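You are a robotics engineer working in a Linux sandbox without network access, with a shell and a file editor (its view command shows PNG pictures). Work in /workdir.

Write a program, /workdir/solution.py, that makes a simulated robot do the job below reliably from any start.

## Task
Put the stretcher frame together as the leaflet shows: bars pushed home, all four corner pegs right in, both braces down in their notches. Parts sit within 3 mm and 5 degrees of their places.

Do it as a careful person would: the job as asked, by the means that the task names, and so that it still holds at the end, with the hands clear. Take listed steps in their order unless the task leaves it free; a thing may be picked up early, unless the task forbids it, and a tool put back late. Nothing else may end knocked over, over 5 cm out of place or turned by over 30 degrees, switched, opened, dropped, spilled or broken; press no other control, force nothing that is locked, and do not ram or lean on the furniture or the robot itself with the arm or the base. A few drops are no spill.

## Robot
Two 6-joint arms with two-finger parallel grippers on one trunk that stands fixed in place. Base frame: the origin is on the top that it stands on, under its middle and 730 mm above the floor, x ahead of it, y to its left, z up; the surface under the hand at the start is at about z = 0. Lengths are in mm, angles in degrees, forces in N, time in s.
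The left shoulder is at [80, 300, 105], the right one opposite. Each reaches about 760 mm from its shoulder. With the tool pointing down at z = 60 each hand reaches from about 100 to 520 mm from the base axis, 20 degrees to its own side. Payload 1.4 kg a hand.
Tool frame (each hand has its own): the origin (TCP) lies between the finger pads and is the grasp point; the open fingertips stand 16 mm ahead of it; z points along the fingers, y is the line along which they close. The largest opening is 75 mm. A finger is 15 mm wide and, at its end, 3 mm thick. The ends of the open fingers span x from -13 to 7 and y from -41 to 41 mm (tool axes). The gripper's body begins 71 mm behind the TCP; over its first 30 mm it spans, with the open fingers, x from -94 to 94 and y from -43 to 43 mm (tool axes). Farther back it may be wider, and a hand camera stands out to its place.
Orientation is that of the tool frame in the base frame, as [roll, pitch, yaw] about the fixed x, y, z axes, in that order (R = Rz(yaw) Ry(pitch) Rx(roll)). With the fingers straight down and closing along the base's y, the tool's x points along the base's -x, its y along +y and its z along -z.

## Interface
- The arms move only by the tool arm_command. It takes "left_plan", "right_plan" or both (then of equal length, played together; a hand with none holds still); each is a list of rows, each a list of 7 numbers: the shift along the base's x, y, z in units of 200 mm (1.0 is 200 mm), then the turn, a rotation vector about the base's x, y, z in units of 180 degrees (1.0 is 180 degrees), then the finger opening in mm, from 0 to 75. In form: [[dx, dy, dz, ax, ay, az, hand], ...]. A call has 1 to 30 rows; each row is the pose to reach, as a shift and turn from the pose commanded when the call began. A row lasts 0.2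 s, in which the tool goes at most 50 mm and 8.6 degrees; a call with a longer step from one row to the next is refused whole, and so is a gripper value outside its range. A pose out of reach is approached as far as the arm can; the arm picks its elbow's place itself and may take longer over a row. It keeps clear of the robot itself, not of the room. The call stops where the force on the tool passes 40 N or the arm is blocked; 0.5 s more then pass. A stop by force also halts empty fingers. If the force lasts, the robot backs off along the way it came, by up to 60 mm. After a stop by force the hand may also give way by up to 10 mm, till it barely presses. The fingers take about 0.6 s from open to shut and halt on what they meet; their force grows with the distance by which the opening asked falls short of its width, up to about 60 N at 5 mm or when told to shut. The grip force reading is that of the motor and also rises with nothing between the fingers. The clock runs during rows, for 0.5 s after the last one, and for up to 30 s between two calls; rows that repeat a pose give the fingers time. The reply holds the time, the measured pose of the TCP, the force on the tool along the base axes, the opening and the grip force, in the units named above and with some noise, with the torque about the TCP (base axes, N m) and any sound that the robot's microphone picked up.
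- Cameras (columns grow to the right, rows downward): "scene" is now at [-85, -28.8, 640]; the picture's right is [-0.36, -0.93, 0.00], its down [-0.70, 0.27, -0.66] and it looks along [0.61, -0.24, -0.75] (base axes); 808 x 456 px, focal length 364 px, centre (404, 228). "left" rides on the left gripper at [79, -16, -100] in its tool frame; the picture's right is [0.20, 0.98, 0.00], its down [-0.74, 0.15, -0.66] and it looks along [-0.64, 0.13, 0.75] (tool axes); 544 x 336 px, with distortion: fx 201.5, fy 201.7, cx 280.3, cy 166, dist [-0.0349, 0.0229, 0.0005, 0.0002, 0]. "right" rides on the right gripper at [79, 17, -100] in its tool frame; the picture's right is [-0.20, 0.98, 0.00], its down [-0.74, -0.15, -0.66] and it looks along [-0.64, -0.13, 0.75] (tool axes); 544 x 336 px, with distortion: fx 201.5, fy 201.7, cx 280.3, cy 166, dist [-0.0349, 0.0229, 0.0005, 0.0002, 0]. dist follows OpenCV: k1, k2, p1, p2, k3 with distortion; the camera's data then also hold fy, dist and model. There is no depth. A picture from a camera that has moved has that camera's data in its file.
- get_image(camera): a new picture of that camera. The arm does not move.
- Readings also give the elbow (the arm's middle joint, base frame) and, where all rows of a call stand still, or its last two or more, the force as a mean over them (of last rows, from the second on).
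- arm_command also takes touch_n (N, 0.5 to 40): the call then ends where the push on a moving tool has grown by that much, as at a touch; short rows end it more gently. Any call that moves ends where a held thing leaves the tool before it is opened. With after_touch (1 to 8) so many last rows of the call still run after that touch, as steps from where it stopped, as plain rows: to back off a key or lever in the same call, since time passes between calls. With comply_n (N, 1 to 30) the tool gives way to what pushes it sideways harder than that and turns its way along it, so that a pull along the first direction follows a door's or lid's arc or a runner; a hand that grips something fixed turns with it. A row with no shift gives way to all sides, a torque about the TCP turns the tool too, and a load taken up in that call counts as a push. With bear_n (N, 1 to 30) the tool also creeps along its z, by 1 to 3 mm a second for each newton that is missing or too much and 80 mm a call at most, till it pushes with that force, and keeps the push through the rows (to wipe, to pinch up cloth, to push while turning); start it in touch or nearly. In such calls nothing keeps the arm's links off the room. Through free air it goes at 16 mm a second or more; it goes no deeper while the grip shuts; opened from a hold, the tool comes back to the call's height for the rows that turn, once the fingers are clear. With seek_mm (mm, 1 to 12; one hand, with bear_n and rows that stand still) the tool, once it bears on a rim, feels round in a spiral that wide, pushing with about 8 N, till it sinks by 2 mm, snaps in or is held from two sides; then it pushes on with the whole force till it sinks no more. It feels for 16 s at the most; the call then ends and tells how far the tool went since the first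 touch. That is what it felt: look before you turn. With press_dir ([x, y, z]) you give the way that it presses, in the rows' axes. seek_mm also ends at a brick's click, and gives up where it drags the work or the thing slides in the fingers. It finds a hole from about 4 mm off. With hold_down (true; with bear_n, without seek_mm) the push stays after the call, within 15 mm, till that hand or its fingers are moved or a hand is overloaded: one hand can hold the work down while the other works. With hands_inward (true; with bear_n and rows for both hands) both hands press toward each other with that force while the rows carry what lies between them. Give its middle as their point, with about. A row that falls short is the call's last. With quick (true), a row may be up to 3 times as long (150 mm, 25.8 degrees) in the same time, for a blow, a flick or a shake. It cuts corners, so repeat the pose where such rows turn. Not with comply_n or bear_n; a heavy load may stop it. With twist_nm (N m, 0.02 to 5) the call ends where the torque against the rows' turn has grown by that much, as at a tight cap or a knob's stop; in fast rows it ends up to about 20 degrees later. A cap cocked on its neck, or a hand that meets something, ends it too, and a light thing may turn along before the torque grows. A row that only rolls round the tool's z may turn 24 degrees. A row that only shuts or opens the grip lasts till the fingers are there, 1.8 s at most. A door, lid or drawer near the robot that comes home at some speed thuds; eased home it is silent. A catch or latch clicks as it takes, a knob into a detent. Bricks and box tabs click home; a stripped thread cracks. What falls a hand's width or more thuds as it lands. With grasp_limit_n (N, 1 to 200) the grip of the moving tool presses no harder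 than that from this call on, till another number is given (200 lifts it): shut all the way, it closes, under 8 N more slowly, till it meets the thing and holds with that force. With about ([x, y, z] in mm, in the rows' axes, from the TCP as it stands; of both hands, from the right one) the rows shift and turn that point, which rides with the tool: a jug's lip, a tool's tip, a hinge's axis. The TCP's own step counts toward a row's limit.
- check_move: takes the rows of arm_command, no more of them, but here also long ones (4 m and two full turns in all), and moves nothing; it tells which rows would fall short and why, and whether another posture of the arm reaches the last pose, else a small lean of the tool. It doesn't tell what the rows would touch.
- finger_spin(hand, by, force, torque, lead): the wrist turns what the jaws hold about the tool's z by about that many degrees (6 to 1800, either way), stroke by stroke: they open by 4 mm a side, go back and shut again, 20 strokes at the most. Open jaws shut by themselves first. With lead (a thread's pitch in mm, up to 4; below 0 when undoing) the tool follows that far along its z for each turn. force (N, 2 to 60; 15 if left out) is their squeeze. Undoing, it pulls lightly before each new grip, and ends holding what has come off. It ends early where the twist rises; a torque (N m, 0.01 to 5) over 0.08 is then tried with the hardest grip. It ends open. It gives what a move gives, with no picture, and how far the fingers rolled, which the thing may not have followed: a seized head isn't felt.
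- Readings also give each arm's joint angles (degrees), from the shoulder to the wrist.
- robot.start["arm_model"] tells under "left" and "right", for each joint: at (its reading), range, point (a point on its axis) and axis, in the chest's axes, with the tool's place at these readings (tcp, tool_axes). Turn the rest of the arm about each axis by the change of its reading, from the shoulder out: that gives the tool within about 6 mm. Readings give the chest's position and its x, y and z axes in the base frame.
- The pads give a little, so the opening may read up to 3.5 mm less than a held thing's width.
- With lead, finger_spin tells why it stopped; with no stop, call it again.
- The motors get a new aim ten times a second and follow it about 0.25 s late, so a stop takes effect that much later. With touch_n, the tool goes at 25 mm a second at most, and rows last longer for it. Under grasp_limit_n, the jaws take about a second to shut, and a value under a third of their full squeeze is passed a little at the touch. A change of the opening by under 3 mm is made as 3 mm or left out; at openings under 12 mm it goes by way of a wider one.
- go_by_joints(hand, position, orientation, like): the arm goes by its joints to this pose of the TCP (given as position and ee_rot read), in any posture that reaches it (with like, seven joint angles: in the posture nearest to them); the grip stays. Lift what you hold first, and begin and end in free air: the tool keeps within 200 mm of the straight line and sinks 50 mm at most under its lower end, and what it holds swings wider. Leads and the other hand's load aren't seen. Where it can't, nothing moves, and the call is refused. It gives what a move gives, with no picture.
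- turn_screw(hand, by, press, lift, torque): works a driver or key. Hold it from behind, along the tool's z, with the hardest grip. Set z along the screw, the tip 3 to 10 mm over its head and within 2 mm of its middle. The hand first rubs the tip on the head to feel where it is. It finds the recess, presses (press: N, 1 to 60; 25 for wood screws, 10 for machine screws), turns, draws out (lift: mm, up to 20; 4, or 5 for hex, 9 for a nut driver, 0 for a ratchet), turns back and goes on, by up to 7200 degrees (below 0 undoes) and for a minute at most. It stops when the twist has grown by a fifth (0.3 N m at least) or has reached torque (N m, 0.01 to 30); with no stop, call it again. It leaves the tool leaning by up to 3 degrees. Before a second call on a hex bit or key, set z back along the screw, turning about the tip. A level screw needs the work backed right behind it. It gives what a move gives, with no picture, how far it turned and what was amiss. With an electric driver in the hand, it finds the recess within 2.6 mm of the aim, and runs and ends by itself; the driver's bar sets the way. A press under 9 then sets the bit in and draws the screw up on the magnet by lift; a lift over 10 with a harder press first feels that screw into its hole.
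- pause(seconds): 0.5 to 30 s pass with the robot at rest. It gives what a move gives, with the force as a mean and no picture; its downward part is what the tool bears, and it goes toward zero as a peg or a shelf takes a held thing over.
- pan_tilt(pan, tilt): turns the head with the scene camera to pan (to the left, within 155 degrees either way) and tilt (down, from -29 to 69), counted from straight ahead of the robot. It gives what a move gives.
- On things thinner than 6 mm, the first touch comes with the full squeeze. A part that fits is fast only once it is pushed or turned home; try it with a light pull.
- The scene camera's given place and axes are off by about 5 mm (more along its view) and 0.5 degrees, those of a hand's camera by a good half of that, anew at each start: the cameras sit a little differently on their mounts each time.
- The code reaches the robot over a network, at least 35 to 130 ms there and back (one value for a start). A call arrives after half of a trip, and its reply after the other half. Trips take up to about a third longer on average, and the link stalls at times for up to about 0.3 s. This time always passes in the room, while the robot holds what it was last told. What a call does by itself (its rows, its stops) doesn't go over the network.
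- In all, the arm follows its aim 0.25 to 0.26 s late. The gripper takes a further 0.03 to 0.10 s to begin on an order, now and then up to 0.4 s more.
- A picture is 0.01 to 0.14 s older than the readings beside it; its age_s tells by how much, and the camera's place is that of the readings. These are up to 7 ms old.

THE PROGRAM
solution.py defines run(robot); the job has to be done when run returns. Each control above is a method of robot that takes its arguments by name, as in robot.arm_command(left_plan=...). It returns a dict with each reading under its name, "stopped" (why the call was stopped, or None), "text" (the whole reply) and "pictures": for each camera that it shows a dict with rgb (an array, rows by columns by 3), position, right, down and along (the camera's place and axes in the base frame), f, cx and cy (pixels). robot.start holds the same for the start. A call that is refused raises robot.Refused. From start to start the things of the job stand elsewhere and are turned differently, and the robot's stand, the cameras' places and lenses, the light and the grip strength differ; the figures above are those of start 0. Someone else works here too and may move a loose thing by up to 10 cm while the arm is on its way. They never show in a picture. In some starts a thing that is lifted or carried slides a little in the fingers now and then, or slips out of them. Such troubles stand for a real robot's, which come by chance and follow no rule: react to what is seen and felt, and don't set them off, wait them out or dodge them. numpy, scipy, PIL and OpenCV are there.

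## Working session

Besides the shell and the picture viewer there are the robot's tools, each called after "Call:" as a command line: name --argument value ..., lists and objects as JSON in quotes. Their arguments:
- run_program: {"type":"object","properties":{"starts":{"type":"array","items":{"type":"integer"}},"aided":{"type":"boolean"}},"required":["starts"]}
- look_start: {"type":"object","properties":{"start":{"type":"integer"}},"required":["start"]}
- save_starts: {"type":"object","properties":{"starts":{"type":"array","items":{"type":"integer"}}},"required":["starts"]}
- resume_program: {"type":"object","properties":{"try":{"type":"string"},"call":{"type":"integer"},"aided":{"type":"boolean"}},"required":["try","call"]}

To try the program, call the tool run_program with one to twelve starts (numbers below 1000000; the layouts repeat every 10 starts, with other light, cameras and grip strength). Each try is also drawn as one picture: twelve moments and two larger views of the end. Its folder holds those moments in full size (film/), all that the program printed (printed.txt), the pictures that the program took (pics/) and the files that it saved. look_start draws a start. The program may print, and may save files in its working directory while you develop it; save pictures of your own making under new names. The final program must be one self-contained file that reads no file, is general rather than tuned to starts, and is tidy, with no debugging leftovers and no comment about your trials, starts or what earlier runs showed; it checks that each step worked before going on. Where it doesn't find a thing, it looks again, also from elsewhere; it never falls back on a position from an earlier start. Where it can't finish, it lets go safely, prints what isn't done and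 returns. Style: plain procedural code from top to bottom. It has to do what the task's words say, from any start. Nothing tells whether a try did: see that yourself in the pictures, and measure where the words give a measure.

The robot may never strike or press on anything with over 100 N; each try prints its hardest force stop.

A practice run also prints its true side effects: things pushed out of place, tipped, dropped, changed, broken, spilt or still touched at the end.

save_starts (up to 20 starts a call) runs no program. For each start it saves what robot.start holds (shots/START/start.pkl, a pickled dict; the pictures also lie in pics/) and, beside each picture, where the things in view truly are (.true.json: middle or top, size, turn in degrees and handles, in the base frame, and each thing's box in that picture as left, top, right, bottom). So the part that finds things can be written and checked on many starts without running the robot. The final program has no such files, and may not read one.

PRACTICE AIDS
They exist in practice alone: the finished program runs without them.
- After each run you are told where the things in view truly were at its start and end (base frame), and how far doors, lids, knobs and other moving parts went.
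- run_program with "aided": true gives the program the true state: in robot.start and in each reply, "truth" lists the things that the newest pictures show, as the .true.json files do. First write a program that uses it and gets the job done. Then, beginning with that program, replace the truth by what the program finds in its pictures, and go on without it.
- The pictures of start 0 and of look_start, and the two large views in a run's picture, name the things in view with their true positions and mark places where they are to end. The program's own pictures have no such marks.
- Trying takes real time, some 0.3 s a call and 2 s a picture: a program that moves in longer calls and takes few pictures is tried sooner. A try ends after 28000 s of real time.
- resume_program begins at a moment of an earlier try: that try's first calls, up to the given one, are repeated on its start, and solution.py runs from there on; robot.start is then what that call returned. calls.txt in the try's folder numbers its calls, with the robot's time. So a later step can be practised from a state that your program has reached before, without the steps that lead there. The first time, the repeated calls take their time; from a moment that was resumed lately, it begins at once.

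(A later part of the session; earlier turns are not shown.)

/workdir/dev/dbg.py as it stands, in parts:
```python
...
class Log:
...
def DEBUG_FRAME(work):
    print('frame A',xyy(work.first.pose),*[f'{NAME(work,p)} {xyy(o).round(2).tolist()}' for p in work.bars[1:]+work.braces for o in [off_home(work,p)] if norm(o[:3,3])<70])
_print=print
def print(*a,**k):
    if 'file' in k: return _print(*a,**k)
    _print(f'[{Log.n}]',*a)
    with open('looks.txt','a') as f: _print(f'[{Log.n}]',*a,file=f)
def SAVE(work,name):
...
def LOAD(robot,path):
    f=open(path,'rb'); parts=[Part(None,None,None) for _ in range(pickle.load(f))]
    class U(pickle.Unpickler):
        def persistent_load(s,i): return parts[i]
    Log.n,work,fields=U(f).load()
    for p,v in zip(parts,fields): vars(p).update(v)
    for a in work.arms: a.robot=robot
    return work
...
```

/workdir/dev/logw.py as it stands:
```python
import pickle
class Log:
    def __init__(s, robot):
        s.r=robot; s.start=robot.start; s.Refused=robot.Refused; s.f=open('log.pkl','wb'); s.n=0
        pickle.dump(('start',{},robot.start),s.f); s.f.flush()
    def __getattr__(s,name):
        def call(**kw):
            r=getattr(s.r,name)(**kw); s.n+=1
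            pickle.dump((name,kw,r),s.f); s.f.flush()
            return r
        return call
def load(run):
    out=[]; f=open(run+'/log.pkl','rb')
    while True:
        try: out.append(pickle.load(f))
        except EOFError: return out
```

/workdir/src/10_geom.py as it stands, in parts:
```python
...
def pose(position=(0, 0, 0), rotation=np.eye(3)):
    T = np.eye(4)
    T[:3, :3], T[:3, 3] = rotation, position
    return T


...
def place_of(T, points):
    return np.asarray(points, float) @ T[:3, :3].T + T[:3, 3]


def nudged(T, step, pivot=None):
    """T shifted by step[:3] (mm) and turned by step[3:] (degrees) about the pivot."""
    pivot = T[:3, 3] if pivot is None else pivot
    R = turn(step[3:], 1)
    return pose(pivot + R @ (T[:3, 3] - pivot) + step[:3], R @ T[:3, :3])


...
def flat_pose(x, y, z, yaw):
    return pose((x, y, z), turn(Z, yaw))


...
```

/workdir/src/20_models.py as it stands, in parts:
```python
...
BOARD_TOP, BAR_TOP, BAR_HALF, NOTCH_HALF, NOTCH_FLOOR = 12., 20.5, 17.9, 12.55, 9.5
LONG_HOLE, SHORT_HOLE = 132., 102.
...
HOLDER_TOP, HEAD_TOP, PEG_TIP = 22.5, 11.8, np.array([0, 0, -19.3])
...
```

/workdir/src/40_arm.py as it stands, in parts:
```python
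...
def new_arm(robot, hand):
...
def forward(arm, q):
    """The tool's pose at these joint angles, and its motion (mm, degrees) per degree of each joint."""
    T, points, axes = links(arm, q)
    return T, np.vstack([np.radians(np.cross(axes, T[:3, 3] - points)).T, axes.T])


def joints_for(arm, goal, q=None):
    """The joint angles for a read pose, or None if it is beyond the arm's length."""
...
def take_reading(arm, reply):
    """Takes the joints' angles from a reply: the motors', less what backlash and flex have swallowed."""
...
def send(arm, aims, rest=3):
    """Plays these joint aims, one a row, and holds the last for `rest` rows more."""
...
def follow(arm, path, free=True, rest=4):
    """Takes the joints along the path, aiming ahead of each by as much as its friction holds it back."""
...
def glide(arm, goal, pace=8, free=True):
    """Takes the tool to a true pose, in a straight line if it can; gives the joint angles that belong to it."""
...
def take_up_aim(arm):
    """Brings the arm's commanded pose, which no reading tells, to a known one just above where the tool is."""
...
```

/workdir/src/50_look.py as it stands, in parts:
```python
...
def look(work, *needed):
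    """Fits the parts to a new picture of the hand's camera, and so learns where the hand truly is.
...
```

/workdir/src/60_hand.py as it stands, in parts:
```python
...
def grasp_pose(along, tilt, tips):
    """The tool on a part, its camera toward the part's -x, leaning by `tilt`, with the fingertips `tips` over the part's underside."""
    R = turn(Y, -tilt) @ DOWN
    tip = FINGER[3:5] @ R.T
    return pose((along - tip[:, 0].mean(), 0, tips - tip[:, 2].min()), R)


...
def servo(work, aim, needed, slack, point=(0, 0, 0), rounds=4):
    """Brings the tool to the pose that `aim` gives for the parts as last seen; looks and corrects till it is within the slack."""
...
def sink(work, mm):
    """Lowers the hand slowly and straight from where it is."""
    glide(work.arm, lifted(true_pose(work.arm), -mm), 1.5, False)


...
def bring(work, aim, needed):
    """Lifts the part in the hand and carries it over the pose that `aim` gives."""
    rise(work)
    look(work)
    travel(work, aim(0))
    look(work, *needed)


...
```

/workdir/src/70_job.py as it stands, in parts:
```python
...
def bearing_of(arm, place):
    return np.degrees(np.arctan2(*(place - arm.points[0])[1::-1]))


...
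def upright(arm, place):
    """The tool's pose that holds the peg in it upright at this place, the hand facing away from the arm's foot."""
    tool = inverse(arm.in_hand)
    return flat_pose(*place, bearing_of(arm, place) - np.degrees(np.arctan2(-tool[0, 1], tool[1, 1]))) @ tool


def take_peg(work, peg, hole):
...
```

```bash
cd /workdir && ls runs runs/015_start21 | head -80; cat dev/dv.py; for s in 21 22 26; do echo == $s; grep -v look runs/015_start$s/looks.txt | cut -c1-200; done
```

```text
runs:
002_start4
003_start0
004_start0
005_start4
006_start4
007_start18
007_start4
008_start0
009_start0
010_start0
011_start1
012_start1
013_start1
014_start0
015_start21
015_start22
015_start23
015_start25
015_start26
015_start28

runs/015_start21:
calls.txt
ck_A.pkl
ck_B.pkl
ck_S0.pkl
ck_S1.pkl
ck_T410.pkl
ck_T751.pkl
ck_closed.pkl
ck_p0.pkl
ck_p1.pkl
ck_p2.pkl
ck_p3.pkl
ck_pegs.pkl
film
film.png
log.pkl
looks.pkl
looks.txt
ov
pics
printed.txt
solution.py
trims.pkl
import sys,glob,json,pickle
sys.path.insert(0,'/workdir/dev')
from logw import load
for f in sorted(glob.glob('/workdir/src/[0-9]*.py')): exec(compile(open(f).read(),f,'exec'))
np.set_printoptions(precision=2,suppress=True,linewidth=220)
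def truth_parts(things,spread=None):
    P=[]
    for t in things:
        c=t['centre']; n=t['name']; y=t['yaw']; sp=lying(.5,.4) if spread is None else spread.copy()
        k={'long stretcher bar':'long bar','short stretcher bar':'short bar','short cross brace':'short brace','long cross brace':'long brace','corner peg':'peg','peg holder':'holder','work board':'board'}.get(n)
        if k is None: continue
        if k in('short bar','holder'): y+=90
        z={'board':0,'peg':34.5}.get(k,12)
        P.append(Part(k,flat_pose(c[0],c[1],z,y),lying(.001,.001) if k=='board' else sp))
    P.sort(key=lambda p:p.kind!='board')
    return P
def tool(r,h): return pose(r[h+'_position'],Rotation.from_euler('xyz',r[h+'_ee_rot'],degrees=True).as_matrix())
def overlay(view,s=3,extra=None):
    im=cv2.resize(view.rgb.astype(np.uint8)[:,:,::-1],None,fx=s,fy=s,interpolation=cv2.INTER_CUBIC)
    m=cv2.resize(view.hidden,None,fx=s,fy=s,interpolation=cv2.INTER_NEAREST)>0
    im[m]=im[m]//2+np.array([60,0,40],np.uint8)
    if hasattr(view,'debug'):
        samples,offsets,match,motion,step,good=view.debug
        px=samples.pixels+samples.normals*(motion@step)[:,None]
        for p,g,w in zip(px,good,samples.weight):
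            cv2.circle(im,tuple(np.round(((p+.5)*s-.5)*8).astype(int)),8 if s<3 else 11,((0,200,0) if w>.5 else (200,200,0)) if g else (0,0,255),-1,cv2.LINE_AA,3)
    return im
def looks_of(run):
    f=open(run+'/looks.pkl','rb'); D={}
    while True:
        try: r=pickle.load(f)
        except EOFError: break
        if r[1]['rgb'].ndim<3: r[1]['rgb']=cv2.imdecode(r[1]['rgb'],1)
        D[r[0]]=r
    return D
== 21
[14] checkpoint A
[82] frame A [ 254.2 -310.8  -91.2] S0 [1.88, 1.26, -0.03]
[102] frame A [ 254.3 -310.7  -91.1] S0 [-0.13, 0.85, 0.2]
[102] checkpoint S0
[164] frame A [ 254.4 -310.5  -91.1] S0 [-0.11, 0.42, 0.13] S1 [0.99, -2.13, -0.04]
[164] checkpoint S1
[225] frame A [ 254.4 -310.1  -91.1] S0 [-0.11, 0.46, 0.1] S1 [0.77, -2.05, 0.02] B [1.83, 1.03, 0.45]
[225] checkpoint B
[244] frame A [ 254.3 -310.6  -91.1] S0 [-0.0, 0.02, 0.03] S1 [0.83, -1.8, 0.04] B [1.37, 1.21, 0.44]
[267] frame A [ 254.3 -310.5  -91.1] S0 [0.03, -0.39, -0.08] S1 [1.37, -0.64, -0.28] B [1.13, 1.22, 0.36]
[309] frame A [ 254.3 -310.3  -91.1] S0 [0.08, -0.39, -0.08] S1 [-0.09, -0.98, -0.11] B [1.24, -0.4, -0.03]
[309] checkpoint closed
[339] hover [ 0.2 -0.6  2.3]
[341] peck [ 0.9 -0.1 -7.1] [ 1.2 -0.3  3.2]
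[343] down [  1.1   0.  -19.6] [ 1.4 -0.8  6.5]
[346] checkpoint p0
[401] hover [-0.  -0.2  2.3]
[403] peck [ 0.1 -0.1 -8.1] [-1.6 -1.6  4.8]
[405] down [ 0.9 -0.8 -8.5] [-1.6  0.4 17.4]
[407] down [ 1.1 -1.2 -8.6] [-0.6  0.8 19.9]
[409] down [ 1.9 -2.2 -8.9] [-3.   0.4 23.4]
[410] TROUBLE p1 the right arm stopped: stopped in row 1 (right hand): the force on the tool passed its limit at 40 N (the readings are from after the stop); the commanded pose is now the measured one
[410] checkpoint T410
[435] hover [ 0.3 -0.3  1.7]
[437] peck [ 1.  -1.1 -7.1] [-0.2 -1.2  3.9]
[439] down [ 2.  -2.1 -8.7] [-1.5 -0.7 16.8]
[441] down [ 2.6 -2.7 -9.1] [-1.7  0.1 20.2]
[443] down [  4.5  -4.6 -13. ] [-3.   1.4 18.7]
[446] checkpoint p1
[479] hover [0.2 0.5 2.1]
[481] peck [ 0.6  0.5 -3.7] [1.1 0.1 4.7]
[483] down [  1.1   0.4 -19.6] [ 0.3 -0.1  2.9]
[486] checkpoint p2
[517] hover [0.5 0.3 2.2]
[519] peck [ 2.3  0.2 -2.6] [-0.1  0.6  4.1]
[544] hover [1.1 0.  3.3]
[546] peck [ 1.4 -0.1 -3.1] [0.5 0.1 5. ]
[571] hover [-1.5  0.4  1.3]
[573] peck [ 0.2 -0.2 -2.9] [ 0.5 -0.1  3.8]
[594] hover [0.  0.  1.9]
[596] peck [ 0.4 -0.2 -5.1] [ 0.9 -0.8  3.9]
[598] down [  0.9  -0.6 -19.6] [-1.2  0.9  4.2]
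[601] checkpoint p3
[605] frame A [ 255.2 -310.6  -90.7] S0 [0.95, -0.35, -0.72] S1 [0.23, -1.43, -0.52] B [1.96, 0.78, -0.11]
[605] checkpoint pegs
[644] hover [-0.6  0.5 11.7 -0.7  2.2 15.5]
[646] peck [-0.3  0.   9.1 -0.3  1.7 13.7] [ 1.9 -1.5  9.5]
[671] hover [-1.  -0.2 14.6 -1.   0.5 13. ]
[673] peck [-1.4 -0.3  6.2 -1.4 -0.2  3.8] [0.3 1.4 2.3]
[692] hover2 [-2.   0.6  4.2 -2.1 -0.4 -2.4]
[694] down [-2.   0.8  6.4 -2.3 -0.3 -5. ] [2.  1.  7.1]
[701] hover2 [-2.9  0.5  6.8 -3.1 -0.5 -4. ]
[703] down [-2.8  0.6  6.8 -3.1 -0.4 -4. ] [0.5 2.2 7.6]
[713] hover2 [-3.2  1.1  3.7 -3.3 -0.2 -0.3]
[715] down [-3.3  0.7  4.1 -3.3 -0.4 -1.1] [2.5 3.6 9.3]
[725] hover2 [-3.4  0.6  3.5 -3.4  0.3 -0.5]
[727] down [-3.8  0.7  5.4 -3.9  0.3 -2.8] [-0.4 -0.7  9. ]
[739] hover2 [-3.4  0.8  3.3 -3.4  0.3 -0.5]
[741] down [-4.1  1.   5.5 -4.2  0.2 -2.7] [ 1.2 -0.9  9.9]
[749] hover2 [-2.6  1.2  2.6 -2.6  0.5  0.2]
[751] down [-3.5  1.1  5.3 -3.6  1.2 -1.8] [-0.3  2.3  9.4]
[751] TROUBLE b0 the short brace doesn't go down
[751] checkpoint T751
== 22
[14] checkpoint A
[82] frame A [ 256.8 -312.2  -89.6] S0 [1.1, 1.8, 0.34]
[82] checkpoint S0
[157] frame A [ 257.1 -312.1  -89.6] S0 [0.91, 1.52, 0.39] S1 [-0.4, -1.08, 0.17]
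[157] checkpoint S1
[239] frame A [ 257.  -311.9  -89.6] S0 [0.42, 1.71, 0.2] S1 [-0.2, -0.81, 0.29] B [-0.35, 0.4, 0.03]
[239] checkpoint B
[272] frame A [ 257.2 -312.1  -89.5] S0 [0.58, 0.53, 0.02] S1 [-0.43, -0.79, 0.32] B [-0.41, 0.41, 0.0]
[287] frame A [ 257.1 -312.   -89.6] S0 [0.45, 0.1, 0.12] S1 [-0.32, -0.05, 0.24] B [-0.24, 0.38, -0.01]
[316] frame A [ 257.1 -311.9  -89.6] S0 [-0.2, 0.08, -0.0] S1 [-0.23, -0.19, 0.18] B [-0.01, -0.56, -0.01]
[316] checkpoint closed
[351] hover [-0.2  0.5  2. ]
[353] peck [-1.2 -0.1 -1.4] [0.2 0.3 9.6]
[363] hover [0.5 0.1 2.4]
[365] peck [ 0.7 -0.  -6.7] [-1.2  0.8  3.3]
[367] down [ 1.2  0.4 -8.8] [ 0.  -0.2 17.5]
[369] down [  0.7   0.2 -19.9] [-1.4 -1.2 10.7]
[372] checkpoint p0
[419] hover [0.3 0.3 1.1]
[421] peck [-1.1  1.4 -1.6] [0.6 0.6 8.9]
[444] hover [-0.6  0.6  0.5]
[446] peck [-2.1  1.7 -1.3] [ 1.8 -1.2 10.5]
[451] hover [-0.4 -0.3  1.9]
[453] peck [ 0.1 -0.1 -5.5] [-0.9 -1.6  3.8]
[455] down [  0.5  -0.3 -19.9] [-0.3 -0.4  6.1]
[458] checkpoint p1
[514] hover [0.1 0.5 1.5]
[516] peck [-0.4 -0.1 -6.2] [-0.1  0.5  2.7]
[518] down [-0.4 -0.6 -9.6] [-0.9 -1.1  9.4]
[520] down [-0.1 -0.2 -9.6] [ 0.   0.4 13. ]
[522] down [ 0.  -0.3 -9.6] [-0.9 -0.8 15.9]
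[525] TROUBLE p2 the peg isn't where it was
[525] checkpoint T525
== 26
[14] checkpoint A
[80] frame A [ 247.6 -300.6  -89.4] S0 [0.29, 1.44, 0.37]
[80] checkpoint S0
[141] frame A [ 247.9 -300.3  -89.4] S0 [0.02, 1.24, 0.42] S1 [1.24, -1.99, 0.14]
[141] checkpoint S1
[218] frame A [ 248.  -300.1  -89.3] S0 [0.1, 1.7, 0.43] S1 [0.9, -1.73, 0.25] B [0.18, 0.99, 0.45]
[218] checkpoint B
[234] frame A [ 247.9 -300.5  -89.3] S0 [0.35, 0.87, 0.23] S1 [1.08, -1.66, 0.25] B [0.02, 1.22, 0.42]
[249] frame A [ 247.9 -300.4  -89.4] S0 [0.24, 0.43, 0.27] S1 [1.41, -0.26, 0.08] B [0.18, 1.23, 0.44]
[273] frame A [ 248.  -300.6  -89.3] S0 [0.27, 0.81, 0.19] S1 [0.94, -0.27, 0.05] B [0.25, 0.11, 0.2]
[273] checkpoint closed
[295] hover [ 0.3 -0.1  1.9]
[297] peck [ 0.7 -0.2 -6.3] [ 0.  -1.   2.2]
[299] down [  0.5  -0.2 -19.5] [ 0.  -0.4  6.4]
[302] checkpoint p0
[337] hover [0.  0.2 2.2]
[339] peck [ 0.9 -0.4 -6.7] [0.2 1.6 3.3]
[341] down [  0.5  -0.6 -19.8] [0.5 0.5 6.7]
[344] checkpoint p1
[382] hover [-0.1 -0.2  2.3]
[384] peck [-0.9 -0.4 -5.9] [ 0.3 -0.2  3.6]
[386] down [ -1.1  -0.4 -17.8] [-1.1  0.3  6.2]
[388] down [ -0.8  -0.4 -19.5] [1.3 0.7 8.6]
[391] checkpoint p2
[427] hover [-0.4  0.2  1.7]
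[429] peck [ 1.1 -0.4 -5.1] [-0.2 -0.4  3.5]
[431] down [  1.   -0.7 -19.4] [-1.1 -0.4  4.1]
[434] checkpoint p3
[438] frame A [ 247.7 -300.9  -89.4] S0 [-0.1, 1.04, 0.25] S1 [0.77, 0.04, 0.32] B [-0.8, 1.11, 0.03]
[438] checkpoint pegs
[479] hover [ 0.3  0.1 13.5  0.3  0.2 14.2]
[481] peck [-0.5 -0.   8.9 -0.5  0.2  8.4] [ 1.  -0.9  6.4]
[492] TROUBLE b0 the hand doesn't get to where it should
[492] checkpoint T492
```

View /workdir/start0/pics/000_scene.png

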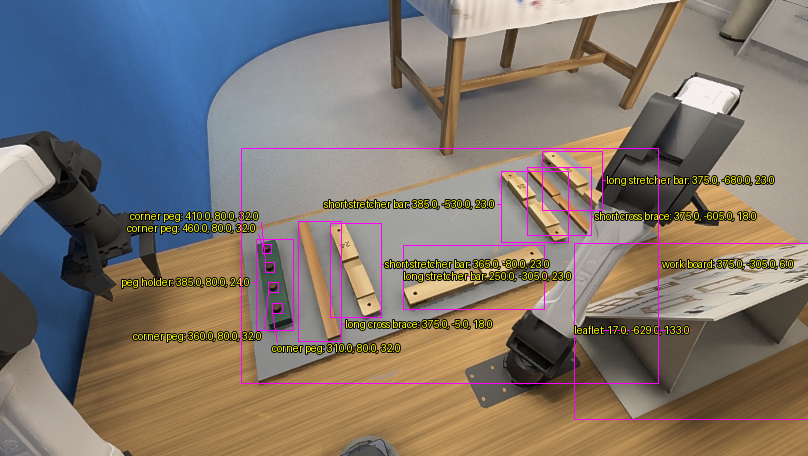

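```bash
cd /workdir && ls; ls shots/0 shots/0/pics 2>/dev/null; python3 - <<'E'
import json,glob
f=sorted(glob.glob('/workdir/shots/1/pics/*scene*.true.json'))
print(f)
d=json.load(open(f[0]))
print(json.dumps(d)[:1500])
E
nproc; free -g; df -h /workdir | tail -1; du -sh runs; cat dev/mont.py dev/zoom.py dev/logw.py; sed -n 510,526p runs/015_start22/calls.txt | cut -c1-200
```

```text
dev
mk
pics
runs
shots
solution.py
src
start0
tmp
shots/0:
pics
start.pkl

shots/0/pics:
000_left.json
000_left.png
000_left.true.json
000_right.json
000_right.png
000_right.true.json
000_scene.json
000_scene.png
000_scene.true.json
['/workdir/shots/1/pics/000_scene.true.json']
{"time_s": 0.0, "things": [{"name": "long stretcher bar", "centre": [251.0, -314.0, 23.0], "size": [300.0, 36.0, 21.0], "yaw": 89.0, "tilt": 0, "foot_top_z": [12.0, 33.0], "box": [403, 200, 490, 243]}, {"name": "long stretcher bar", "centre": [369.0, -691.0, 23.0], "size": [300.0, 36.0, 21.0], "yaw": 180.0, "tilt": 0, "foot_top_z": [12.0, 33.0], "box": [547, 111, 616, 186]}, {"name": "short stretcher bar", "centre": [382.0, -542.0, 23.0], "size": [36.0, 239.0, 21.0], "yaw": 87.0, "tilt": 0, "foot_top_z": [12.0, 33.0], "box": [531, 158, 551, 188]}, {"name": "short stretcher bar", "centre": [371.0, -91.0, 23.0], "size": [36.0, 239.0, 21.0], "yaw": 91.0, "tilt": 0, "foot_top_z": [12.0, 33.0], "box": [338, 167, 382, 248]}, {"name": "short cross brace", "centre": [371.0, -616.0, 18.0], "size": [238.0, 24.0, 11.0], "yaw": 179.0, "tilt": 0, "foot_top_z": [12.0, 23.0], "box": [538, 138, 578, 184]}, {"name": "long cross brace", "centre": [382.0, -16.0, 18.0], "size": [298.0, 24.0, 11.0], "yaw": 179.0, "tilt": 0, "foot_top_z": [12.0, 23.0], "box": [310, 164, 348, 267]}, {"name": "corner peg", "centre": [469.0, 67.0, 32.0], "size":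 [15.0, 15.0, 31.0], "yaw": 89.0, "tilt": 0, "foot_top_z": [16.0, 47.0], "box": [278, 183, 286, 191]}, {"name": "corner peg", "centre": [419.0, 68.0, 32.0], "size": [15.0, 15.0, 31.0], "yaw": 89.0, "tilt": 0, "foot_top_z": [16.0, 47.0], "box": [281, 199, 289, 207]}, {"name": "corner peg", "centre": [369.0, 69.0, 32.0], "size": [15.0, 15.0, 31.0], "yaw": 89.0, 
2
               total        used        free      shared  buff/cache   available
Mem:               3           0           3           0           0           3
Swap:              0           0           0
/dev/vda        252G  2.5G   79G   4% /
1001M	runs
import sys
from PIL import Image, ImageDraw
import os
out=sys.argv[1]; cols=int(sys.argv[2]); sc=float(sys.argv[3]); fs=sys.argv[4:]
ims=[Image.open(f).convert('RGB') for f in fs]
ims=[im.resize((int(im.width*sc),int(im.height*sc)),Image.LANCZOS) for im in ims]
w=max(i.width for i in ims); h=max(i.height for i in ims)
W=Image.new('RGB',(w*cols,h*((len(ims)+cols-1)//cols)))
for n,im in enumerate(ims):
    ImageDraw.Draw(im).text((3,3),os.path.basename(fs[n]),fill=(255,0,0))
    W.paste(im,((n%cols)*w,(n//cols)*h))
W.save(out)
import sys,pickle,cv2,numpy as np
run=sys.argv[1]; x0,y0,x1,y1,s,cols=map(int,sys.argv[2].split(',')); want=list(map(int,sys.argv[3:]))
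f=open(run+'/looks.pkl','rb'); D={}
while True:
    try: r=pickle.load(f); D[r[0]]=r
    except EOFError: break
ims=[]
for n in want:
    im=D[n][1]['rgb'][y0:y1,x0:x1,::-1]; im=(255*(im/255)**.65).astype(np.uint8)
    im=cv2.resize(im,None,fx=s,fy=s,interpolation=cv2.INTER_CUBIC); cv2.putText(im,str(n),(4,18),0,.6,(0,0,255),2); ims.append(im)
while len(ims)%cols: ims.append(ims[0]*0)
cv2.imwrite('/workdir/tmp/m.png',np.vstack([np.hstack(ims[i:i+cols]) for i in range(0,len(ims),cols)]))
import pickle
class Log:
    def __init__(s, robot):
        s.r=robot; s.start=robot.start; s.Refused=robot.Refused; s.f=open('log.pkl','wb'); s.n=0
        pickle.dump(('start',{},robot.start),s.f); s.f.flush()
    def __getattr__(s,name):
        def call(**kw):
            r=getattr(s.r,name)(**kw); s.n+=1
            pickle.dump((name,kw,r),s.f); s.f.flush()
            return r
        return call
def load(run):
    out=[]; f=open(run+'/log.pkl','rb')
    while True:
        try: out.append(pickle.load(f))
        except EOFError: return out
510 766.2 s arm_command
511 767.8 s arm_command
512 769.5 s arm_command
513 771.0 s arm_command
514 771.1 s get_image
515 773.9 s arm_command
516 774.0 s get_image
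517 777.6 s arm_command
518 777.7 s get_image
519 781.3 s arm_command
520 781.4 s get_image
521 785.6 s arm_command
522 785.6 s get_image
523 787.6 s arm_command
524 790.0 s arm_command
525 790.1 s get_image
526 791.0 s get_image
```

```bash
cd /workdir && for s in 23 25 28; do echo == $s; grep -v look runs/015_start$s/looks.txt | cut -c1-150 | sed -n '/checkpoint B/,$p'; done
```

```text
== 23
[217] checkpoint B
[248] frame A [ 246.9 -309.1  -89.7] S0 [0.15, -0.11, -0.07] S1 [-0.11, -1.85, -0.05] B [1.68, 1.01, 0.13]
[267] frame A [ 246.4 -308.4  -89.9] S0 [0.12, -0.22, 0.07] S1 [-0.1, -0.14, -0.01] B [0.26, 1.33, 0.17]
[312] frame A [ 246.6 -308.5  -89.9] S0 [-0.02, 0.2, 0.03] S1 [-0.11, -0.2, -0.06] B [0.14, -0.52, 0.05]
[312] checkpoint closed
[346] hover [0.2 0.1 2.1]
[348] peck [ 0.4  0.2 -9.2] [-1.1  0.2  3.1]
[350] down [  0.4   0.1 -19.8] [-1.2  1.   8.9]
[353] checkpoint p0
[398] hover [0.5 0.1 1.9]
[400] peck [-0.4  0.4 -9.1] [0.4 0.1 3. ]
[402] down [ -0.5   0.4 -18.6] [-0.5 -0.5 10.1]
[405] checkpoint p1
[452] hover [ 0.2 -0.   2.8]
[454] peck [ 0.6  0.  -8.9] [1.4 0.2 2.9]
[456] down [  0.7  -0.1 -20. ] [2.1 0.4 8.4]
[459] checkpoint p2
[479] TROUBLE p3 the hand doesn't get to where it should
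[479] checkpoint T479
[532] hover [1.3 0.  2.7]
[534] peck [-1.4  1.  -2. ] [ 1.1  0.4 10.4]
[560] hover [ 1.3 -0.1  1.7]
[562] peck [ 1.4 -0.6 -9.3] [ 0.1 -0.5  7.3]
[564] down [ 1.5 -1.  -9.5] [-0.8 -0.5 14.7]
[566] down [ 1.8 -1.2 -9.5] [-2.2  0.  15.9]
[568] down [ 3.4 -1.9 -9.3] [-2.5 -0.5 17.3]
[571] TROUBLE p3 the peg isn't where it was
[571] checkpoint T571
== 25
[283] checkpoint B
[307] frame A [ 274.3 -293.9  -89.5] S0 [0.14, 0.6, 0.27] S1 [0.13, -1.08, -0.01] B [-0.95, -0.08, -0.13]
[323] frame A [ 274.2 -293.9  -89.4] S0 [0.17, 0.23, 0.29] S1 [0.17, -0.31, -0.01] B [-0.6, 0.05, -0.08]
[341] frame A [ 274.2 -294.1  -89.4] S0 [-0.05, 0.73, 0.19] S1 [-0.03, -0.17, -0.06] B [-0.63, -0.48, -0.0]
[341] checkpoint closed
[370] hover [0.  0.2 1.6]
[372] peck [ 0.6  0.4 -7. ] [-0.5  1.1  2.3]
[374] down [  0.5   0.3 -19.5] [-0.6  0.2  7.1]
[377] checkpoint p0
[434] hover [ 0.4 -0.7  2.7]
[436] peck [ 1.1 -1.2 -4.6] [0.6 0.4 3.2]
[438] down [  1.7  -1.7 -20. ] [-0.2  1.   3. ]
[441] checkpoint p1
[467] hover [-0.2  0.2  1.5]
[469] peck [ 0.6  0.2 -4.2] [1.  0.4 3.8]
[471] down [  1.    0.1 -19.5] [-0.4  0.1  4.1]
[474] checkpoint p2
[510] hover [0.2 0.1 1.9]
[512] peck [ 1.3 -0.7 -5.1] [ 0.4 -0.1  3.5]
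[514] down [ -2.2   0.5 -22.8] [-0.4  0.5  5.2]
[517] checkpoint p3
[521] frame A [ 274.5 -294.4  -89.4] S0 [-0.1, 1.18, 0.37] S1 [0.27, 0.28, 0.45] B [-1.4, 0.51, -0.04]
[521] checkpoint pegs
[564] hover [ 0.5 -1.1 10.5  0.5 -0.4 13.9]
[566] peck [ 1.9 -0.9  6.8  1.8 -0.7 13.8] [-0.3  0.7  6. ]
[585] hover [-0.  -0.4 13.2 -0.   0.3 14.1]
[587] peck [-0.8 -0.6  5.5 -0.8  0.1  4.9] [0.  0.8 2.3]
[606] hover2 [-0.7  0.5  1.9 -0.7 -0.8  2.2]
[608] down [-0.9  0.4  1.9 -0.9 -0.8  0.7] [-1.7 -0.8  4.9]
[619] hover2 [-1.1  0.5  5.1 -1.1 -0.7 -0.9]
[621] down [-1.   0.6  6.7 -1.3 -0.9 -3.3] [0.5 1.6 5.8]
[633] hover2 [-2.5  0.8  6.9 -2.7 -0.2 -3.3]
[635] down [-2.6  0.7  7.2 -2.8  0.1 -3.6] [3.  1.1 9.2]
[647] hover2 [-3.1  1.   5.6 -3.3  0.4 -1.2]
[649] down [-3.2  1.2  6.  -3.4  0.7 -1.7] [ 0.4  0.  10. ]
[657] hover2 [-2.5  1.3  3.4 -2.5 -0.1  0.3]
[659] down [-3.   1.1  5.2 -3.1  0.3 -0.7] [1.3 2.6 9.3]
[665] hover2 [-2.6  0.5  4.4 -2.6  1.  -0. ]
[667] down [-2.8  0.6  5.2 -2.9  0.8 -0.1] [ 1.8  2.1 11.6]
[667] TROUBLE b0 the short brace doesn't go down
[667] checkpoint T667
== 28
[303] checkpoint B
[324] frame A [ 273.3 -294.7  -89.5] S0 [0.38, 0.53, 0.29] S1 [-0.22, -1.12, -0.1] B [1.32, 1.37, 0.11]
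[340] frame A [ 273.2 -294.7  -89.5] S0 [0.51, 0.15, 0.21] S1 [0.44, -0.21, -0.12] B [0.53, 1.72, 0.14]
[371] frame A [ 273.3 -294.7  -89.5] S0 [0.45, 0.51, 0.2] S1 [0.57, -0.2, -0.14] B [0.37, 0.7, 0.17]
[371] checkpoint closed
[441] hover [-0.4 -0.3  3.2]
[443] peck [ 1.   0.6 -5.8] [0.2 0.1 3.2]
[445] down [  1.6   1.1 -20.5] [0.2 0.9 5.1]
[448] checkpoint p0
[502] hover [-0.  -0.1  2.6]
[504] peck [-0.6  0.2 -1.8] [0.1 2.  9.7]
[530] hover [ 0.2 -0.5  3.2]
[532] peck [ 0.6 -0.4 -6.7] [ 0.7 -0.1  2.5]
[534] down [ 2.4 -1.7 -9.3] [-1.1 -0.3 16.4]
[536] down [  5.4  -3.9 -11.6] [-3.   1.  14.5]
[538] down [  5.3  -3.6 -13.5] [-3.2  0.8 18. ]
[541] checkpoint p1
[575] hover [0.1 0.4 1.7]
[577] peck [-4.8 -1.3 -9.1] [ 0.2 -0.4  3.3]
[579] down [ -5.   -1.4 -21.3] [ 0.4 -0.2  4.8]
[582] checkpoint p2
[628] hover [ 0.5 -0.3  2.6]
[630] peck [ 1.9 -1.2 -9.9] [-0.1 -0.4  3.4]
[632] down [  2.1  -1.4 -20. ] [-0.1  0.1  7.8]
[635] checkpoint p3
[639] frame A [ 273.2 -294.9  -89.5] S0 [0.52, 1.41, 0.15] S1 [1.09, -0.25, 0.32] B [-1.25, 1.57, 0.06]
[639] checkpoint pegs
[675] hover [-0.4  0.5 13.2 -0.4  0.1 13. ]
[677] peck [-3.6  0.4  7.8 -3.6  1.1  6.5] [-0.2 -0.8  6.2]
[686] TROUBLE b0 the hand doesn't get to where it should
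[686] checkpoint T686
```

```bash
cd /workdir && cat > dev/x1.py <<'E'

def run(robot):
    robot=Log(robot); work=LOAD(robot,'/workdir/runs/015_start22/ck_p1.pkl'); arm=work.arm
    peg=[p for p in sorted(work.pegs,key=lambda p:p.pose[0,3]) if p.seat[0] is work.holder][0]
    bar,x=work.second,-LONG_HOLE
    hole = lambda: place_of(bar.pose, (x, 0, BAR_TOP))
    take_peg(work, peg, hole())
    aim = lambda mm: upright(arm, hole() + mm * Z - PEG_TIP)
    tip = lambda: place_of(peg.pose, PEG_TIP) - hole()
    bring(work, aim, [bar])
    servo(work, lambda: aim(2), [bar], (.45, .45, 1, 2, 2, 3), place_of(arm.in_hand, PEG_TIP))
    print("hover", tip()); SAVE(work,'hover'); DEBUG_FRAME(work)
    sink(work, tip()[2] + 6)
    look(work, bar)
    print("peck", tip(), arm.force); SAVE(work,'peck'); DEBUG_FRAME(work)
    sink(work, 8)
    look(work, bar)
    print("down", tip(), arm.force); SAVE(work,'down'); DEBUG_FRAME(work)
E
./mk x1
```

```text
(no output)
```

Call:
resume_program --try "015_start22" --call 458

```text
start 22: the program ran to its end; ended at 740 s after 33 calls; force stops 0; side effects: str peg1 is still touched; str peg1 does not stay where it was left; picture: runs/016_start22/film.png
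truly, at the start (base frame, mm): long stretcher bar middle [254.0, -312.0, 23.0], turned 90.0 degrees; long stretcher bar middle [382.0, -686.0, 23.0], turned -179.0 degrees; short stretcher bar middle [391.0, -536.0, 23.0], turned 88.0 degrees; short stretcher bar middle [368.0, -86.0, 23.0], turned 92.0 degrees; short cross brace middle [381.0, -611.0, 18.0], turned -180.0 degrees; long cross brace middle [377.0, -11.0, 18.0], turned -180.0 degrees; corner peg middle [462.0, 75.0, 32.0], turned 90.0 degrees; corner peg middle [412.0, 75.0, 32.0], turned 90.0 degrees; corner peg middle [362.0, 74.0, 32.0], turned 90.0 degrees; corner peg middle [312.0, 74.0, 32.0], turned 90.0 degrees; work board middle [379.0, -311.0, 6.0], turned 90.0 degrees; peg holder middle [387.0, 74.0, 24.0], turned 90.0 degrees
truly, at the end (base frame, mm): long stretcher bar middle [252.0, -314.0, 23.0], turned 91.0 degrees; long stretcher bar middle [457.0, -310.0, 23.0], turned 91.0 degrees; short stretcher bar middle [352.0, -179.0, 23.0], turned 91.0 degrees; short cross brace middle [381.0, -611.0, 18.0], turned -180.0 degrees; long cross brace middle [377.0, -11.0, 18.0], turned -180.0 degrees; corner peg middle [466.0, 75.0, 32.0], turned 90.0 degrees; corner peg middle [455.0, -179.0, 40.0], turned 60.0 degrees; corner peg middle [250.0, -181.0, 30.0], turned 65.0 degrees; work board middle [379.0, -311.0, 6.0], turned 90.0 degrees; peg holder middle [391.0, 75.0, 24.0], turned 90.0 degrees
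[487] hover [-0.3 -0.1  3.1]
[487] checkpoint hover
[487] frame A [ 254.7 -313.   -89.2] S0 [-0.72, 0.99, 0.4] S1 [1.71, 0.47, 0.34] B [-1.08, 2.15, -0.2]
[489] peck [ 0.7 -0.2 -5.1] [0.2 1.  3.6]
[489] checkpoint peck
[489] frame A [ 254.7 -313.   -89.2] S0 [-0.57, 1.01, 0.4] S1 [1.71, 0.47, 0.34] B [-1.06, 1.9, -0.13]
[491] down [ 0.6 -0.2 -9.6] [-1.6  0.9  4.2]
[491] checkpoint down
[491] frame A [ 254.7 -313.   -89.2] S0 [-0.43, 1.19, 0.39] S1 [1.71, 0.47, 0.34] B [-0.9, 1.73, -0.04]
```

```bash
cd /workdir; tail -5 runs/016_start22/calls.txt; cat > dev/x2.py <<'E'

def work_down(arm, shift, pivot, sway, twist, rows=24):
    begin, q, path = arm.read, arm.q, []
    for k in range(1, rows + 1):
        fade = min(1, k / 2, (rows - k) / 3)
        step = np.r_[shift * min(1, 1.4 * k / rows) + fade * sway * np.array([np.cos(k * np.pi / 4), np.sin(k * np.pi / 4), 0]), 0, 0, fade * twist * np.sin(k * np.pi / 6)]
        q = joints_for(arm, nudged(begin, step, place_of(begin, pivot)), q)
        path.append(q)
    follow(arm, path, False)

def run(robot):
    robot=Log(robot); work=LOAD(robot,'/workdir/runs/016_start22/ck_down.pkl'); arm=work.arm
    peg=arm.load
    bar,x=work.second,-LONG_HOLE
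    hole = lambda: place_of(bar.pose, (x, 0, BAR_TOP))
    tip = lambda: place_of(peg.pose, PEG_TIP) - hole()
    for i in range(4):
        z=arm.read[2,3]
        work_down(arm, -3*Z, place_of(arm.in_hand, PEG_TIP), 0, 10)
        look(work, bar)
        print("down", tip(), arm.force, arm.read[2,3]-z); DEBUG_FRAME(work)
E
./mk x2
```

```text
487 733.8 s get_image
488 737.2 s arm_command
489 737.2 s get_image
490 740.1 s arm_command
491 740.2 s get_image
```

Call:
resume_program --try "016_start22" --call 491

```text
start 22: the program ran to its end; ended at 767 s after 8 calls; force stops 0; side effects: str long b is still touched; str peg1 is still touched; picture: runs/017_start22/film.png
truly, at the start (base frame, mm): long stretcher bar middle [254.0, -312.0, 23.0], turned 90.0 degrees; long stretcher bar middle [382.0, -686.0, 23.0], turned -179.0 degrees; short stretcher bar middle [391.0, -536.0, 23.0], turned 88.0 degrees; short stretcher bar middle [368.0, -86.0, 23.0], turned 92.0 degrees; short cross brace middle [381.0, -611.0, 18.0], turned -180.0 degrees; long cross brace middle [377.0, -11.0, 18.0], turned -180.0 degrees; corner peg middle [462.0, 75.0, 32.0], turned 90.0 degrees; corner peg middle [412.0, 75.0, 32.0], turned 90.0 degrees; corner peg middle [362.0, 74.0, 32.0], turned 90.0 degrees; corner peg middle [312.0, 74.0, 32.0], turned 90.0 degrees; work board middle [379.0, -311.0, 6.0], turned 90.0 degrees; peg holder middle [387.0, 74.0, 24.0], turned 90.0 degrees
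truly, at the end (base frame, mm): long stretcher bar middle [252.0, -314.0, 23.0], turned 91.0 degrees; long stretcher bar middle [457.0, -310.0, 23.0], turned 91.0 degrees; short stretcher bar middle [354.0, -180.0, 23.0], turned 91.0 degrees; short cross brace middle [381.0, -611.0, 18.0], turned -180.0 degrees; long cross brace middle [377.0, -11.0, 18.0], turned -180.0 degrees; corner peg middle [466.0, 75.0, 32.0], turned 90.0 degrees; corner peg middle [456.0, -178.0, 30.0], turned 60.0 degrees; corner peg middle [251.0, -182.0, 30.0], turned 76.0 degrees; work board middle [379.0, -311.0, 6.0], turned 90.0 degrees; peg holder middle [391.0, 75.0, 24.0], turned 90.0 degrees
[493] down [  1.3   0.5 -13.7] [-7.1 -0.8 -2.9] -4.210274124874218
[493] frame A [ 254.7 -313.   -89.2] S0 [-0.42, 0.93, 0.29] S1 [1.71, 0.47, 0.34] B [-1.23, 1.71, 0.08]
[495] down [  1.    0.5 -17.2] [-6.9 -1.  -2.2] -3.5873024376119247
[495] frame A [ 254.7 -313.   -89.2] S0 [-0.45, 0.89, 0.27] S1 [1.71, 0.47, 0.34] B [-1.27, 1.77, 0.02]
[497] down [  1.5   0.3 -18.9] [-8.  -1.5 -1.7] -1.648001245974342
[497] frame A [ 254.7 -313.   -89.2] S0 [-0.43, 0.83, 0.26] S1 [1.71, 0.47, 0.34] B [-1.34, 1.74, 0.01]
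[499] down [  1.4   0.3 -19.7] [-8.2 -1.4 -1.4] -0.9461543279243756
[499] frame A [ 254.7 -313.   -89.2] S0 [-0.43, 0.82, 0.26] S1 [1.71, 0.47, 0.34] B [-1.35, 1.77, -0.07]
```

```bash
cd /workdir; cat > dev/t19.py <<'E'
exec(open('/workdir/dev/dv.py').read())
from types import SimpleNamespace as NS
def allp(f):
    f=open(f,'rb'); o=[]
    while True:
        try: o.append(pickle.load(f))
        except EOFError: return o
def trace(run):
    L=load(run); arm=new_arm(NS(start=L[0][2]),'right'); out=[]
    cmd=None
    for n,(name,kw,r) in enumerate(L[1:],1):
        if name=='go_by_joints':
            cmd=pose(kw['position'],Rotation.from_euler('xyz',kw['orientation'],degrees=True).as_matrix())
            arm.aim=joints_for(arm,cmd,arm.motors); take_reading(arm,r)
        elif name=='arm_command':
            aims=[arm.aim]; m0=arm.motors.copy()
            for row in kw['right_plan']:
                T=nudged(cmd,np.array(row[:6])*(200,200,200,180,180,180)); aims.append(joints_for(arm,T,aims[-1]))
            cmd=T; arm.aim=aims[-1]; take_reading(arm,r)
            if r['stopped']: cmd=forward(arm,arm.motors)[0]; arm.aim=arm.motors; continue
            out.append(dict(n=n,aims=np.array(aims),m0=m0,m=arm.motors.copy(),f=arm.force,grip=kw['right_plan'][-1][6],op=arm.opening,z=arm.read[2,3]))
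    return arm,out
if __name__=='__main__':
    D={}
    for run in sorted(glob.glob('/workdir/runs/015_*')):
        arm,out=trace(run); tr={t[0]+1 for t in allp(run+'/trims.pkl')}
        for o in out: o['trim']=o['n'] in tr
        D[run]=out
    pickle.dump(D,open('/workdir/tmp/trace.pkl','wb'))
    for o in D['/workdir/runs/015_start21'][395:440]:
        print(o['n'],'T' if o['trim'] else ' ','daim',o['aims'][-1]-o['aims'][0],'dm',o['m']-o['m0'],'lag',o['aims'][-1]-o['m'])
E
python3 dev/t19.py
```

```text
563 T daim [-0.   -2.36  0.    2.05 -0.    1.73] dm [ 0.07 -0.13 -0.03  0.25  0.15  0.39] lag [ 0.13 -1.33  0.48  0.98  0.22  0.67]
564 T daim [-0.   -0.2  -0.    0.28 -0.   -1.7 ] dm [-0.03 -0.18 -0.06  0.55 -0.05 -0.36] lag [ 0.16 -1.35  0.54  0.71  0.26 -0.68]
566 T daim [ 0.   -0.    0.   -1.97  0.    1.79] dm [ 0.08  0.03 -0.   -0.04  0.06  0.4 ] lag [ 0.08 -1.37  0.55 -1.22  0.2   0.71]
567 T daim [ 0.    0.   -0.   -0.33  0.   -1.87] dm [-0.09 -0.07  0.05 -0.57 -0.1  -0.5 ] lag [ 0.17 -1.31  0.49 -0.99  0.31 -0.66]
568 T daim [-0. -0.  0.  2. -0. -0.] dm [-0.02 -0.07  0.11 -0.04 -0.01 -0.02] lag [ 0.19 -1.23  0.38  1.06  0.32 -0.64]
569 T daim [ 0.   -0.   -0.    0.19 -0.    0.  ] dm [ 0.01 -0.02  0.06  0.46 -0.01  0.02] lag [ 0.18 -1.21  0.31  0.8   0.33 -0.67]
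570 T daim [-0.    0.    0.   -2.12  0.   -0.  ] dm [ 0.08  0.06 -0.12  0.07  0.09 -0.01] lag [ 0.09 -1.27  0.43 -1.39  0.23 -0.65]
572   daim [-0.    2.94  1.63 -1.3   0.   -0.  ] dm [-0.06  0.28  1.09 -1.77 -0.02 -0.06] lag [ 0.16  1.39  0.97 -0.91  0.26 -0.59]
574   daim [-0.93 -2.94 -3.32  3.28 -1.58 -0.63] dm [-0.28 -0.16 -0.91  1.48 -0.48 -0.57] lag [-0.49 -1.39 -1.44  0.89 -0.84 -0.66]
575 T daim [ 0.   -0.23 -0.   -2.13  0.    1.79] dm [-0.02 -0.02 -0.43  0.04 -0.28  0.31] lag [-0.47 -1.6  -1.01 -1.29 -0.55  0.82]
576 T daim [ 0.   0.  -0.   0.   0.  -2.4] dm [ 0.01 -0.32  0.1  -0.26 -0.02 -0.5 ] lag [-0.47 -1.28 -1.11 -1.03 -0.53 -1.08]
577 T daim [-0.    2.68  0.    2.1  -0.   -0.49] dm [-0.08  0.2  -0.09  0.11 -0.09 -0.73] lag [-0.39  1.2  -1.02  0.96 -0.44 -0.84]
578 T daim [-0.    0.27 -0.    0.31  0.    2.24] dm [ 0.02  0.21 -0.02  0.3  -0.02  0.43] lag [-0.41  1.27 -0.99  0.97 -0.42  0.96]
580 T daim [ 0.    0.   -0.    0.    0.   -2.17] dm [-0.03  0.03 -0.05  0.03 -0.09 -0.44] lag [-0.38  1.23 -0.95  0.94 -0.33 -0.76]
581 T daim [-0.   -0.    0.    0.08 -0.   -0.3 ] dm [-0.03  0.01 -0.04  0.03 -0.02 -0.02] lag [-0.35  1.22 -0.91  0.99 -0.31 -1.04]
582 T daim [ 0.   -0.    0.    0.1   0.   -0.14] dm [ 0.02 -0.01  0.08  0.34  0.08 -0.49] lag [-0.37  1.23 -0.99  0.75 -0.4  -0.69]
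583 T daim [ 0.    0.    0.   -2.09  0.    1.98] dm [-0.03  0.09 -0.1   0.01 -0.1   0.31] lag [-0.34  1.15 -0.89 -1.34 -0.3   0.98]
584 T daim [-0.   -0.   -0.   -0.34 -0.    0.28] dm [-0.07  0.07 -0.1  -0.48 -0.07  0.19] lag [-0.27  1.08 -0.79 -1.21 -0.22  1.06]
586 T daim [0.   0.   0.   2.28 0.   0.29] dm [-0.01  0.02 -0.05  0.12  0.07  0.41] lag [-0.25  1.06 -0.74  0.96 -0.29  0.94]
587 T daim [-0.   -0.   -0.    0.28 -0.    0.  ] dm [ 0.01 -0.03  0.11  0.11  0.02  0.34] lag [-0.26  1.1  -0.85  1.13 -0.31  0.6 ]
588 T daim [ 0.   0.  -0.   0.   0.  -1.8] dm [-0.04  0.1  -0.09  0.51 -0.05 -0.53] lag [-0.22  1.   -0.76  0.61 -0.26 -0.67]
589 T daim [-0.   -0.    0.   -1.99 -0.    1.82] dm [ 0.04 -0.   -0.   -0.11  0.09  0.29] lag [-0.26  1.   -0.76 -1.27 -0.35  0.86]
590 T daim [-0.   -0.   -0.   -0.38 -0.    0.1 ] dm [ 0.   -0.07  0.1  -0.63 -0.03  0.25] lag [-0.27  1.08 -0.86 -1.01 -0.32  0.71]
592 T daim [0.   0.   0.   2.03 0.   0.  ] dm [-0.03  0.04 -0.09  0.15 -0.07 -0.11] lag [-0.24  1.04 -0.77  0.87 -0.25  0.82]
593 T daim [ 0.   -0.   -0.    0.22 -0.    0.  ] dm [-0.02  0.03 -0.09  0.26 -0.01 -0.02] lag [-0.22  1.01 -0.68  0.83 -0.23  0.84]
595   daim [-0.    0.59  2.88 -3.71 -0.   -0.  ] dm [-0.01  0.29  1.48 -1.96  0.05  0.08] lag [-0.21  1.32  0.72 -0.92 -0.28  0.76]
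597   daim [-0.    0.85  2.56 -3.62  0.   -0.  ] dm [-0.03  0.95  2.29 -3.34 -0.02 -0.03] lag [-0.18  1.22  0.99 -1.2  -0.27  0.79]
599   daim [0. 0. 0. 0. 0. 0.] dm [-0.02  0.06 -0.09 -0.07 -0.01 -0.02] lag [-0.15  1.15  1.07 -1.13 -0.26  0.81]
600   daim [ 0.   -4.06 -6.72  7.89  0.    0.  ] dm [ 0.07 -1.37 -4.56  5.83 -0.06  0.05] lag [-0.22 -1.54 -1.08  0.93 -0.19  0.75]
602   daim [  8.72 -11.31   2.96  42.17   2.07 -13.18] dm [  7.93 -11.85   1.03  42.45   1.34 -11.82] lag [ 0.56 -0.99  0.85  0.66  0.53 -0.61]
604   daim [20.59  1.44 -0.49 -2.08 -1.8  22.53] dm [20.85 -0.27  1.34 -0.45 -0.92 20.94] lag [ 0.31  0.72 -0.98 -0.97 -0.35  0.98]
606   daim [-54.08  38.82 -44.5    6.42   2.37 -54.04] dm [-53.5   38.17 -44.18   4.69   1.51 -52.17] lag [-0.26  1.38 -1.3   0.76  0.51 -0.88]
608   daim [-0.   -3.09 10.32 -9.63  0.24 -0.27] dm [-0.09 -0.21  7.96 -7.67  0.05 -0.5 ] lag [-0.17 -1.5   1.07 -1.2   0.7  -0.66]
610   daim [ 0.95  0.17  1.32 -1.69 -0.02  1.95] dm [ 0.35 -0.04  1.44 -1.83  0.04  0.46] lag [ 0.43 -1.3   0.95 -1.06  0.64  0.83]
612   daim [ 0.02  2.78  1.25 -1.4   0.02 -1.96] dm [-0.06  0.14  1.3  -1.44 -0.01 -0.26] lag [ 0.51  1.34  0.9  -1.02  0.67 -0.87]
614   daim [0. 0. 0. 0. 0. 0.] dm [ 0.02  0.03 -0.   -0.03 -0.   -0.08] lag [ 0.49  1.31  0.9  -0.99  0.68 -0.79]
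616   daim [  0.03  -0.71 -12.52  12.87   0.     2.05] dm [  0.16  -0.02 -10.55  11.14   0.14   0.54] lag [ 0.36  0.63 -1.08  0.73  0.53  0.71]
618   daim [ 42.52 -37.1   51.44 -15.36  -2.52  42.73] dm [ 42.37 -35.32  49.59 -13.58  -1.71  42.35] lag [ 0.51 -1.15  0.77 -1.05 -0.27  1.09]
620   daim [ 0.04  4.1   4.02 -5.38  1.53  0.08] dm [ 0.04  1.88  4.06 -5.54  0.41  0.34] lag [ 0.51  1.07  0.73 -0.89  0.86  0.83]
621 T daim [ 0.   -2.45 -0.   -0.    0.15 -1.91] dm [ 0.04 -0.09 -0.08 -0.02  0.39 -0.36] lag [ 0.47 -1.29  0.81 -0.86  0.62 -0.71]
622 T daim [-0.   -0.22 -0.    1.74 -1.6  -0.  ] dm [ 0.01 -0.71  0.35  0.26 -0.3   0.01] lag [ 0.46 -0.8   0.46  0.61 -0.68 -0.72]
623 T daim [-0.    0.   -0.   -1.88 -0.21 -0.  ] dm [ 0.06  0.    0.06 -0.46 -0.3  -0.04] lag [ 0.4  -0.8   0.4  -0.8  -0.59 -0.68]
624 T daim [ 0.   -0.    0.   -0.    1.57  0.  ] dm [-0.01 -0.05 -0.01 -0.04  0.2  -0.11] lag [ 0.41 -0.75  0.41 -0.77  0.78 -0.58]
625 T daim [ 0.    2.05  0.   -0.    0.33  1.76] dm [ 0.01  0.37  0.07 -0.04  0.51  0.21] lag [ 0.39  0.93  0.35 -0.72  0.61  0.97]
627 T daim [-0.    0.   -0.    0.   -1.66  0.26] dm [ 0.01  0.09  0.01 -0.01 -0.39  0.31] lag [ 0.38  0.83  0.33 -0.71 -0.67  0.92]
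```

```bash
cd /workdir && cat > dev/x3.py <<'E'

def run(robot):
    robot=Log(robot); arm=new_arm(robot,'right'); take_up_aim(arm)
    rng=np.random.default_rng(1); L=np.array((.5,1.15,.95,.85,.65,.75))
    out=[]
    for place,tilt in (((260,-180,100),15),((450,-440,100),30)):
        T=flat_pose(*place,bearing_of(arm,np.array(place)))@grasp_pose(0,tilt,0)
        q0=glide(arm,T,25); d=np.array([1,1,1,-1,1,1.])
        for name,D,n in (('a',.5,1),('b',.8,1),('c',.8,3),('d',1.5,2),('e',1.5,4),('f',1.5,8),('g',3,6),('h',0,0),('i',0,1)):
            R=[]
            for k in range(9):
                q=q0+rng.uniform(-.25,.25,6)
                if D:
                    back=q-d*(D+L); a=[(arm.aim+back)/2,back,back]
                    a+=list(np.linspace(q-d*D+d*L*.7,q+d*L,n+1))
                else:
                    amps=np.linspace(1.55,.85,8 if n else 12)
                    a=[q+(-1)**i*d*L*s for i,s in enumerate(amps) for _ in range(3 if n else 2)]+[q]
                send(arm,a,3)
                R.append((arm.motors-q)*d)
            R=np.array(R[1:]); out.append((place,name,R))
            _print(place,name,D,n,'mean',R.mean(0).round(2).tolist(),'sd',R.std(0).round(2).tolist())
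    pickle.dump(out,open('res.pkl','wb'))
E
./mk x3
```

```text
(no output)
```

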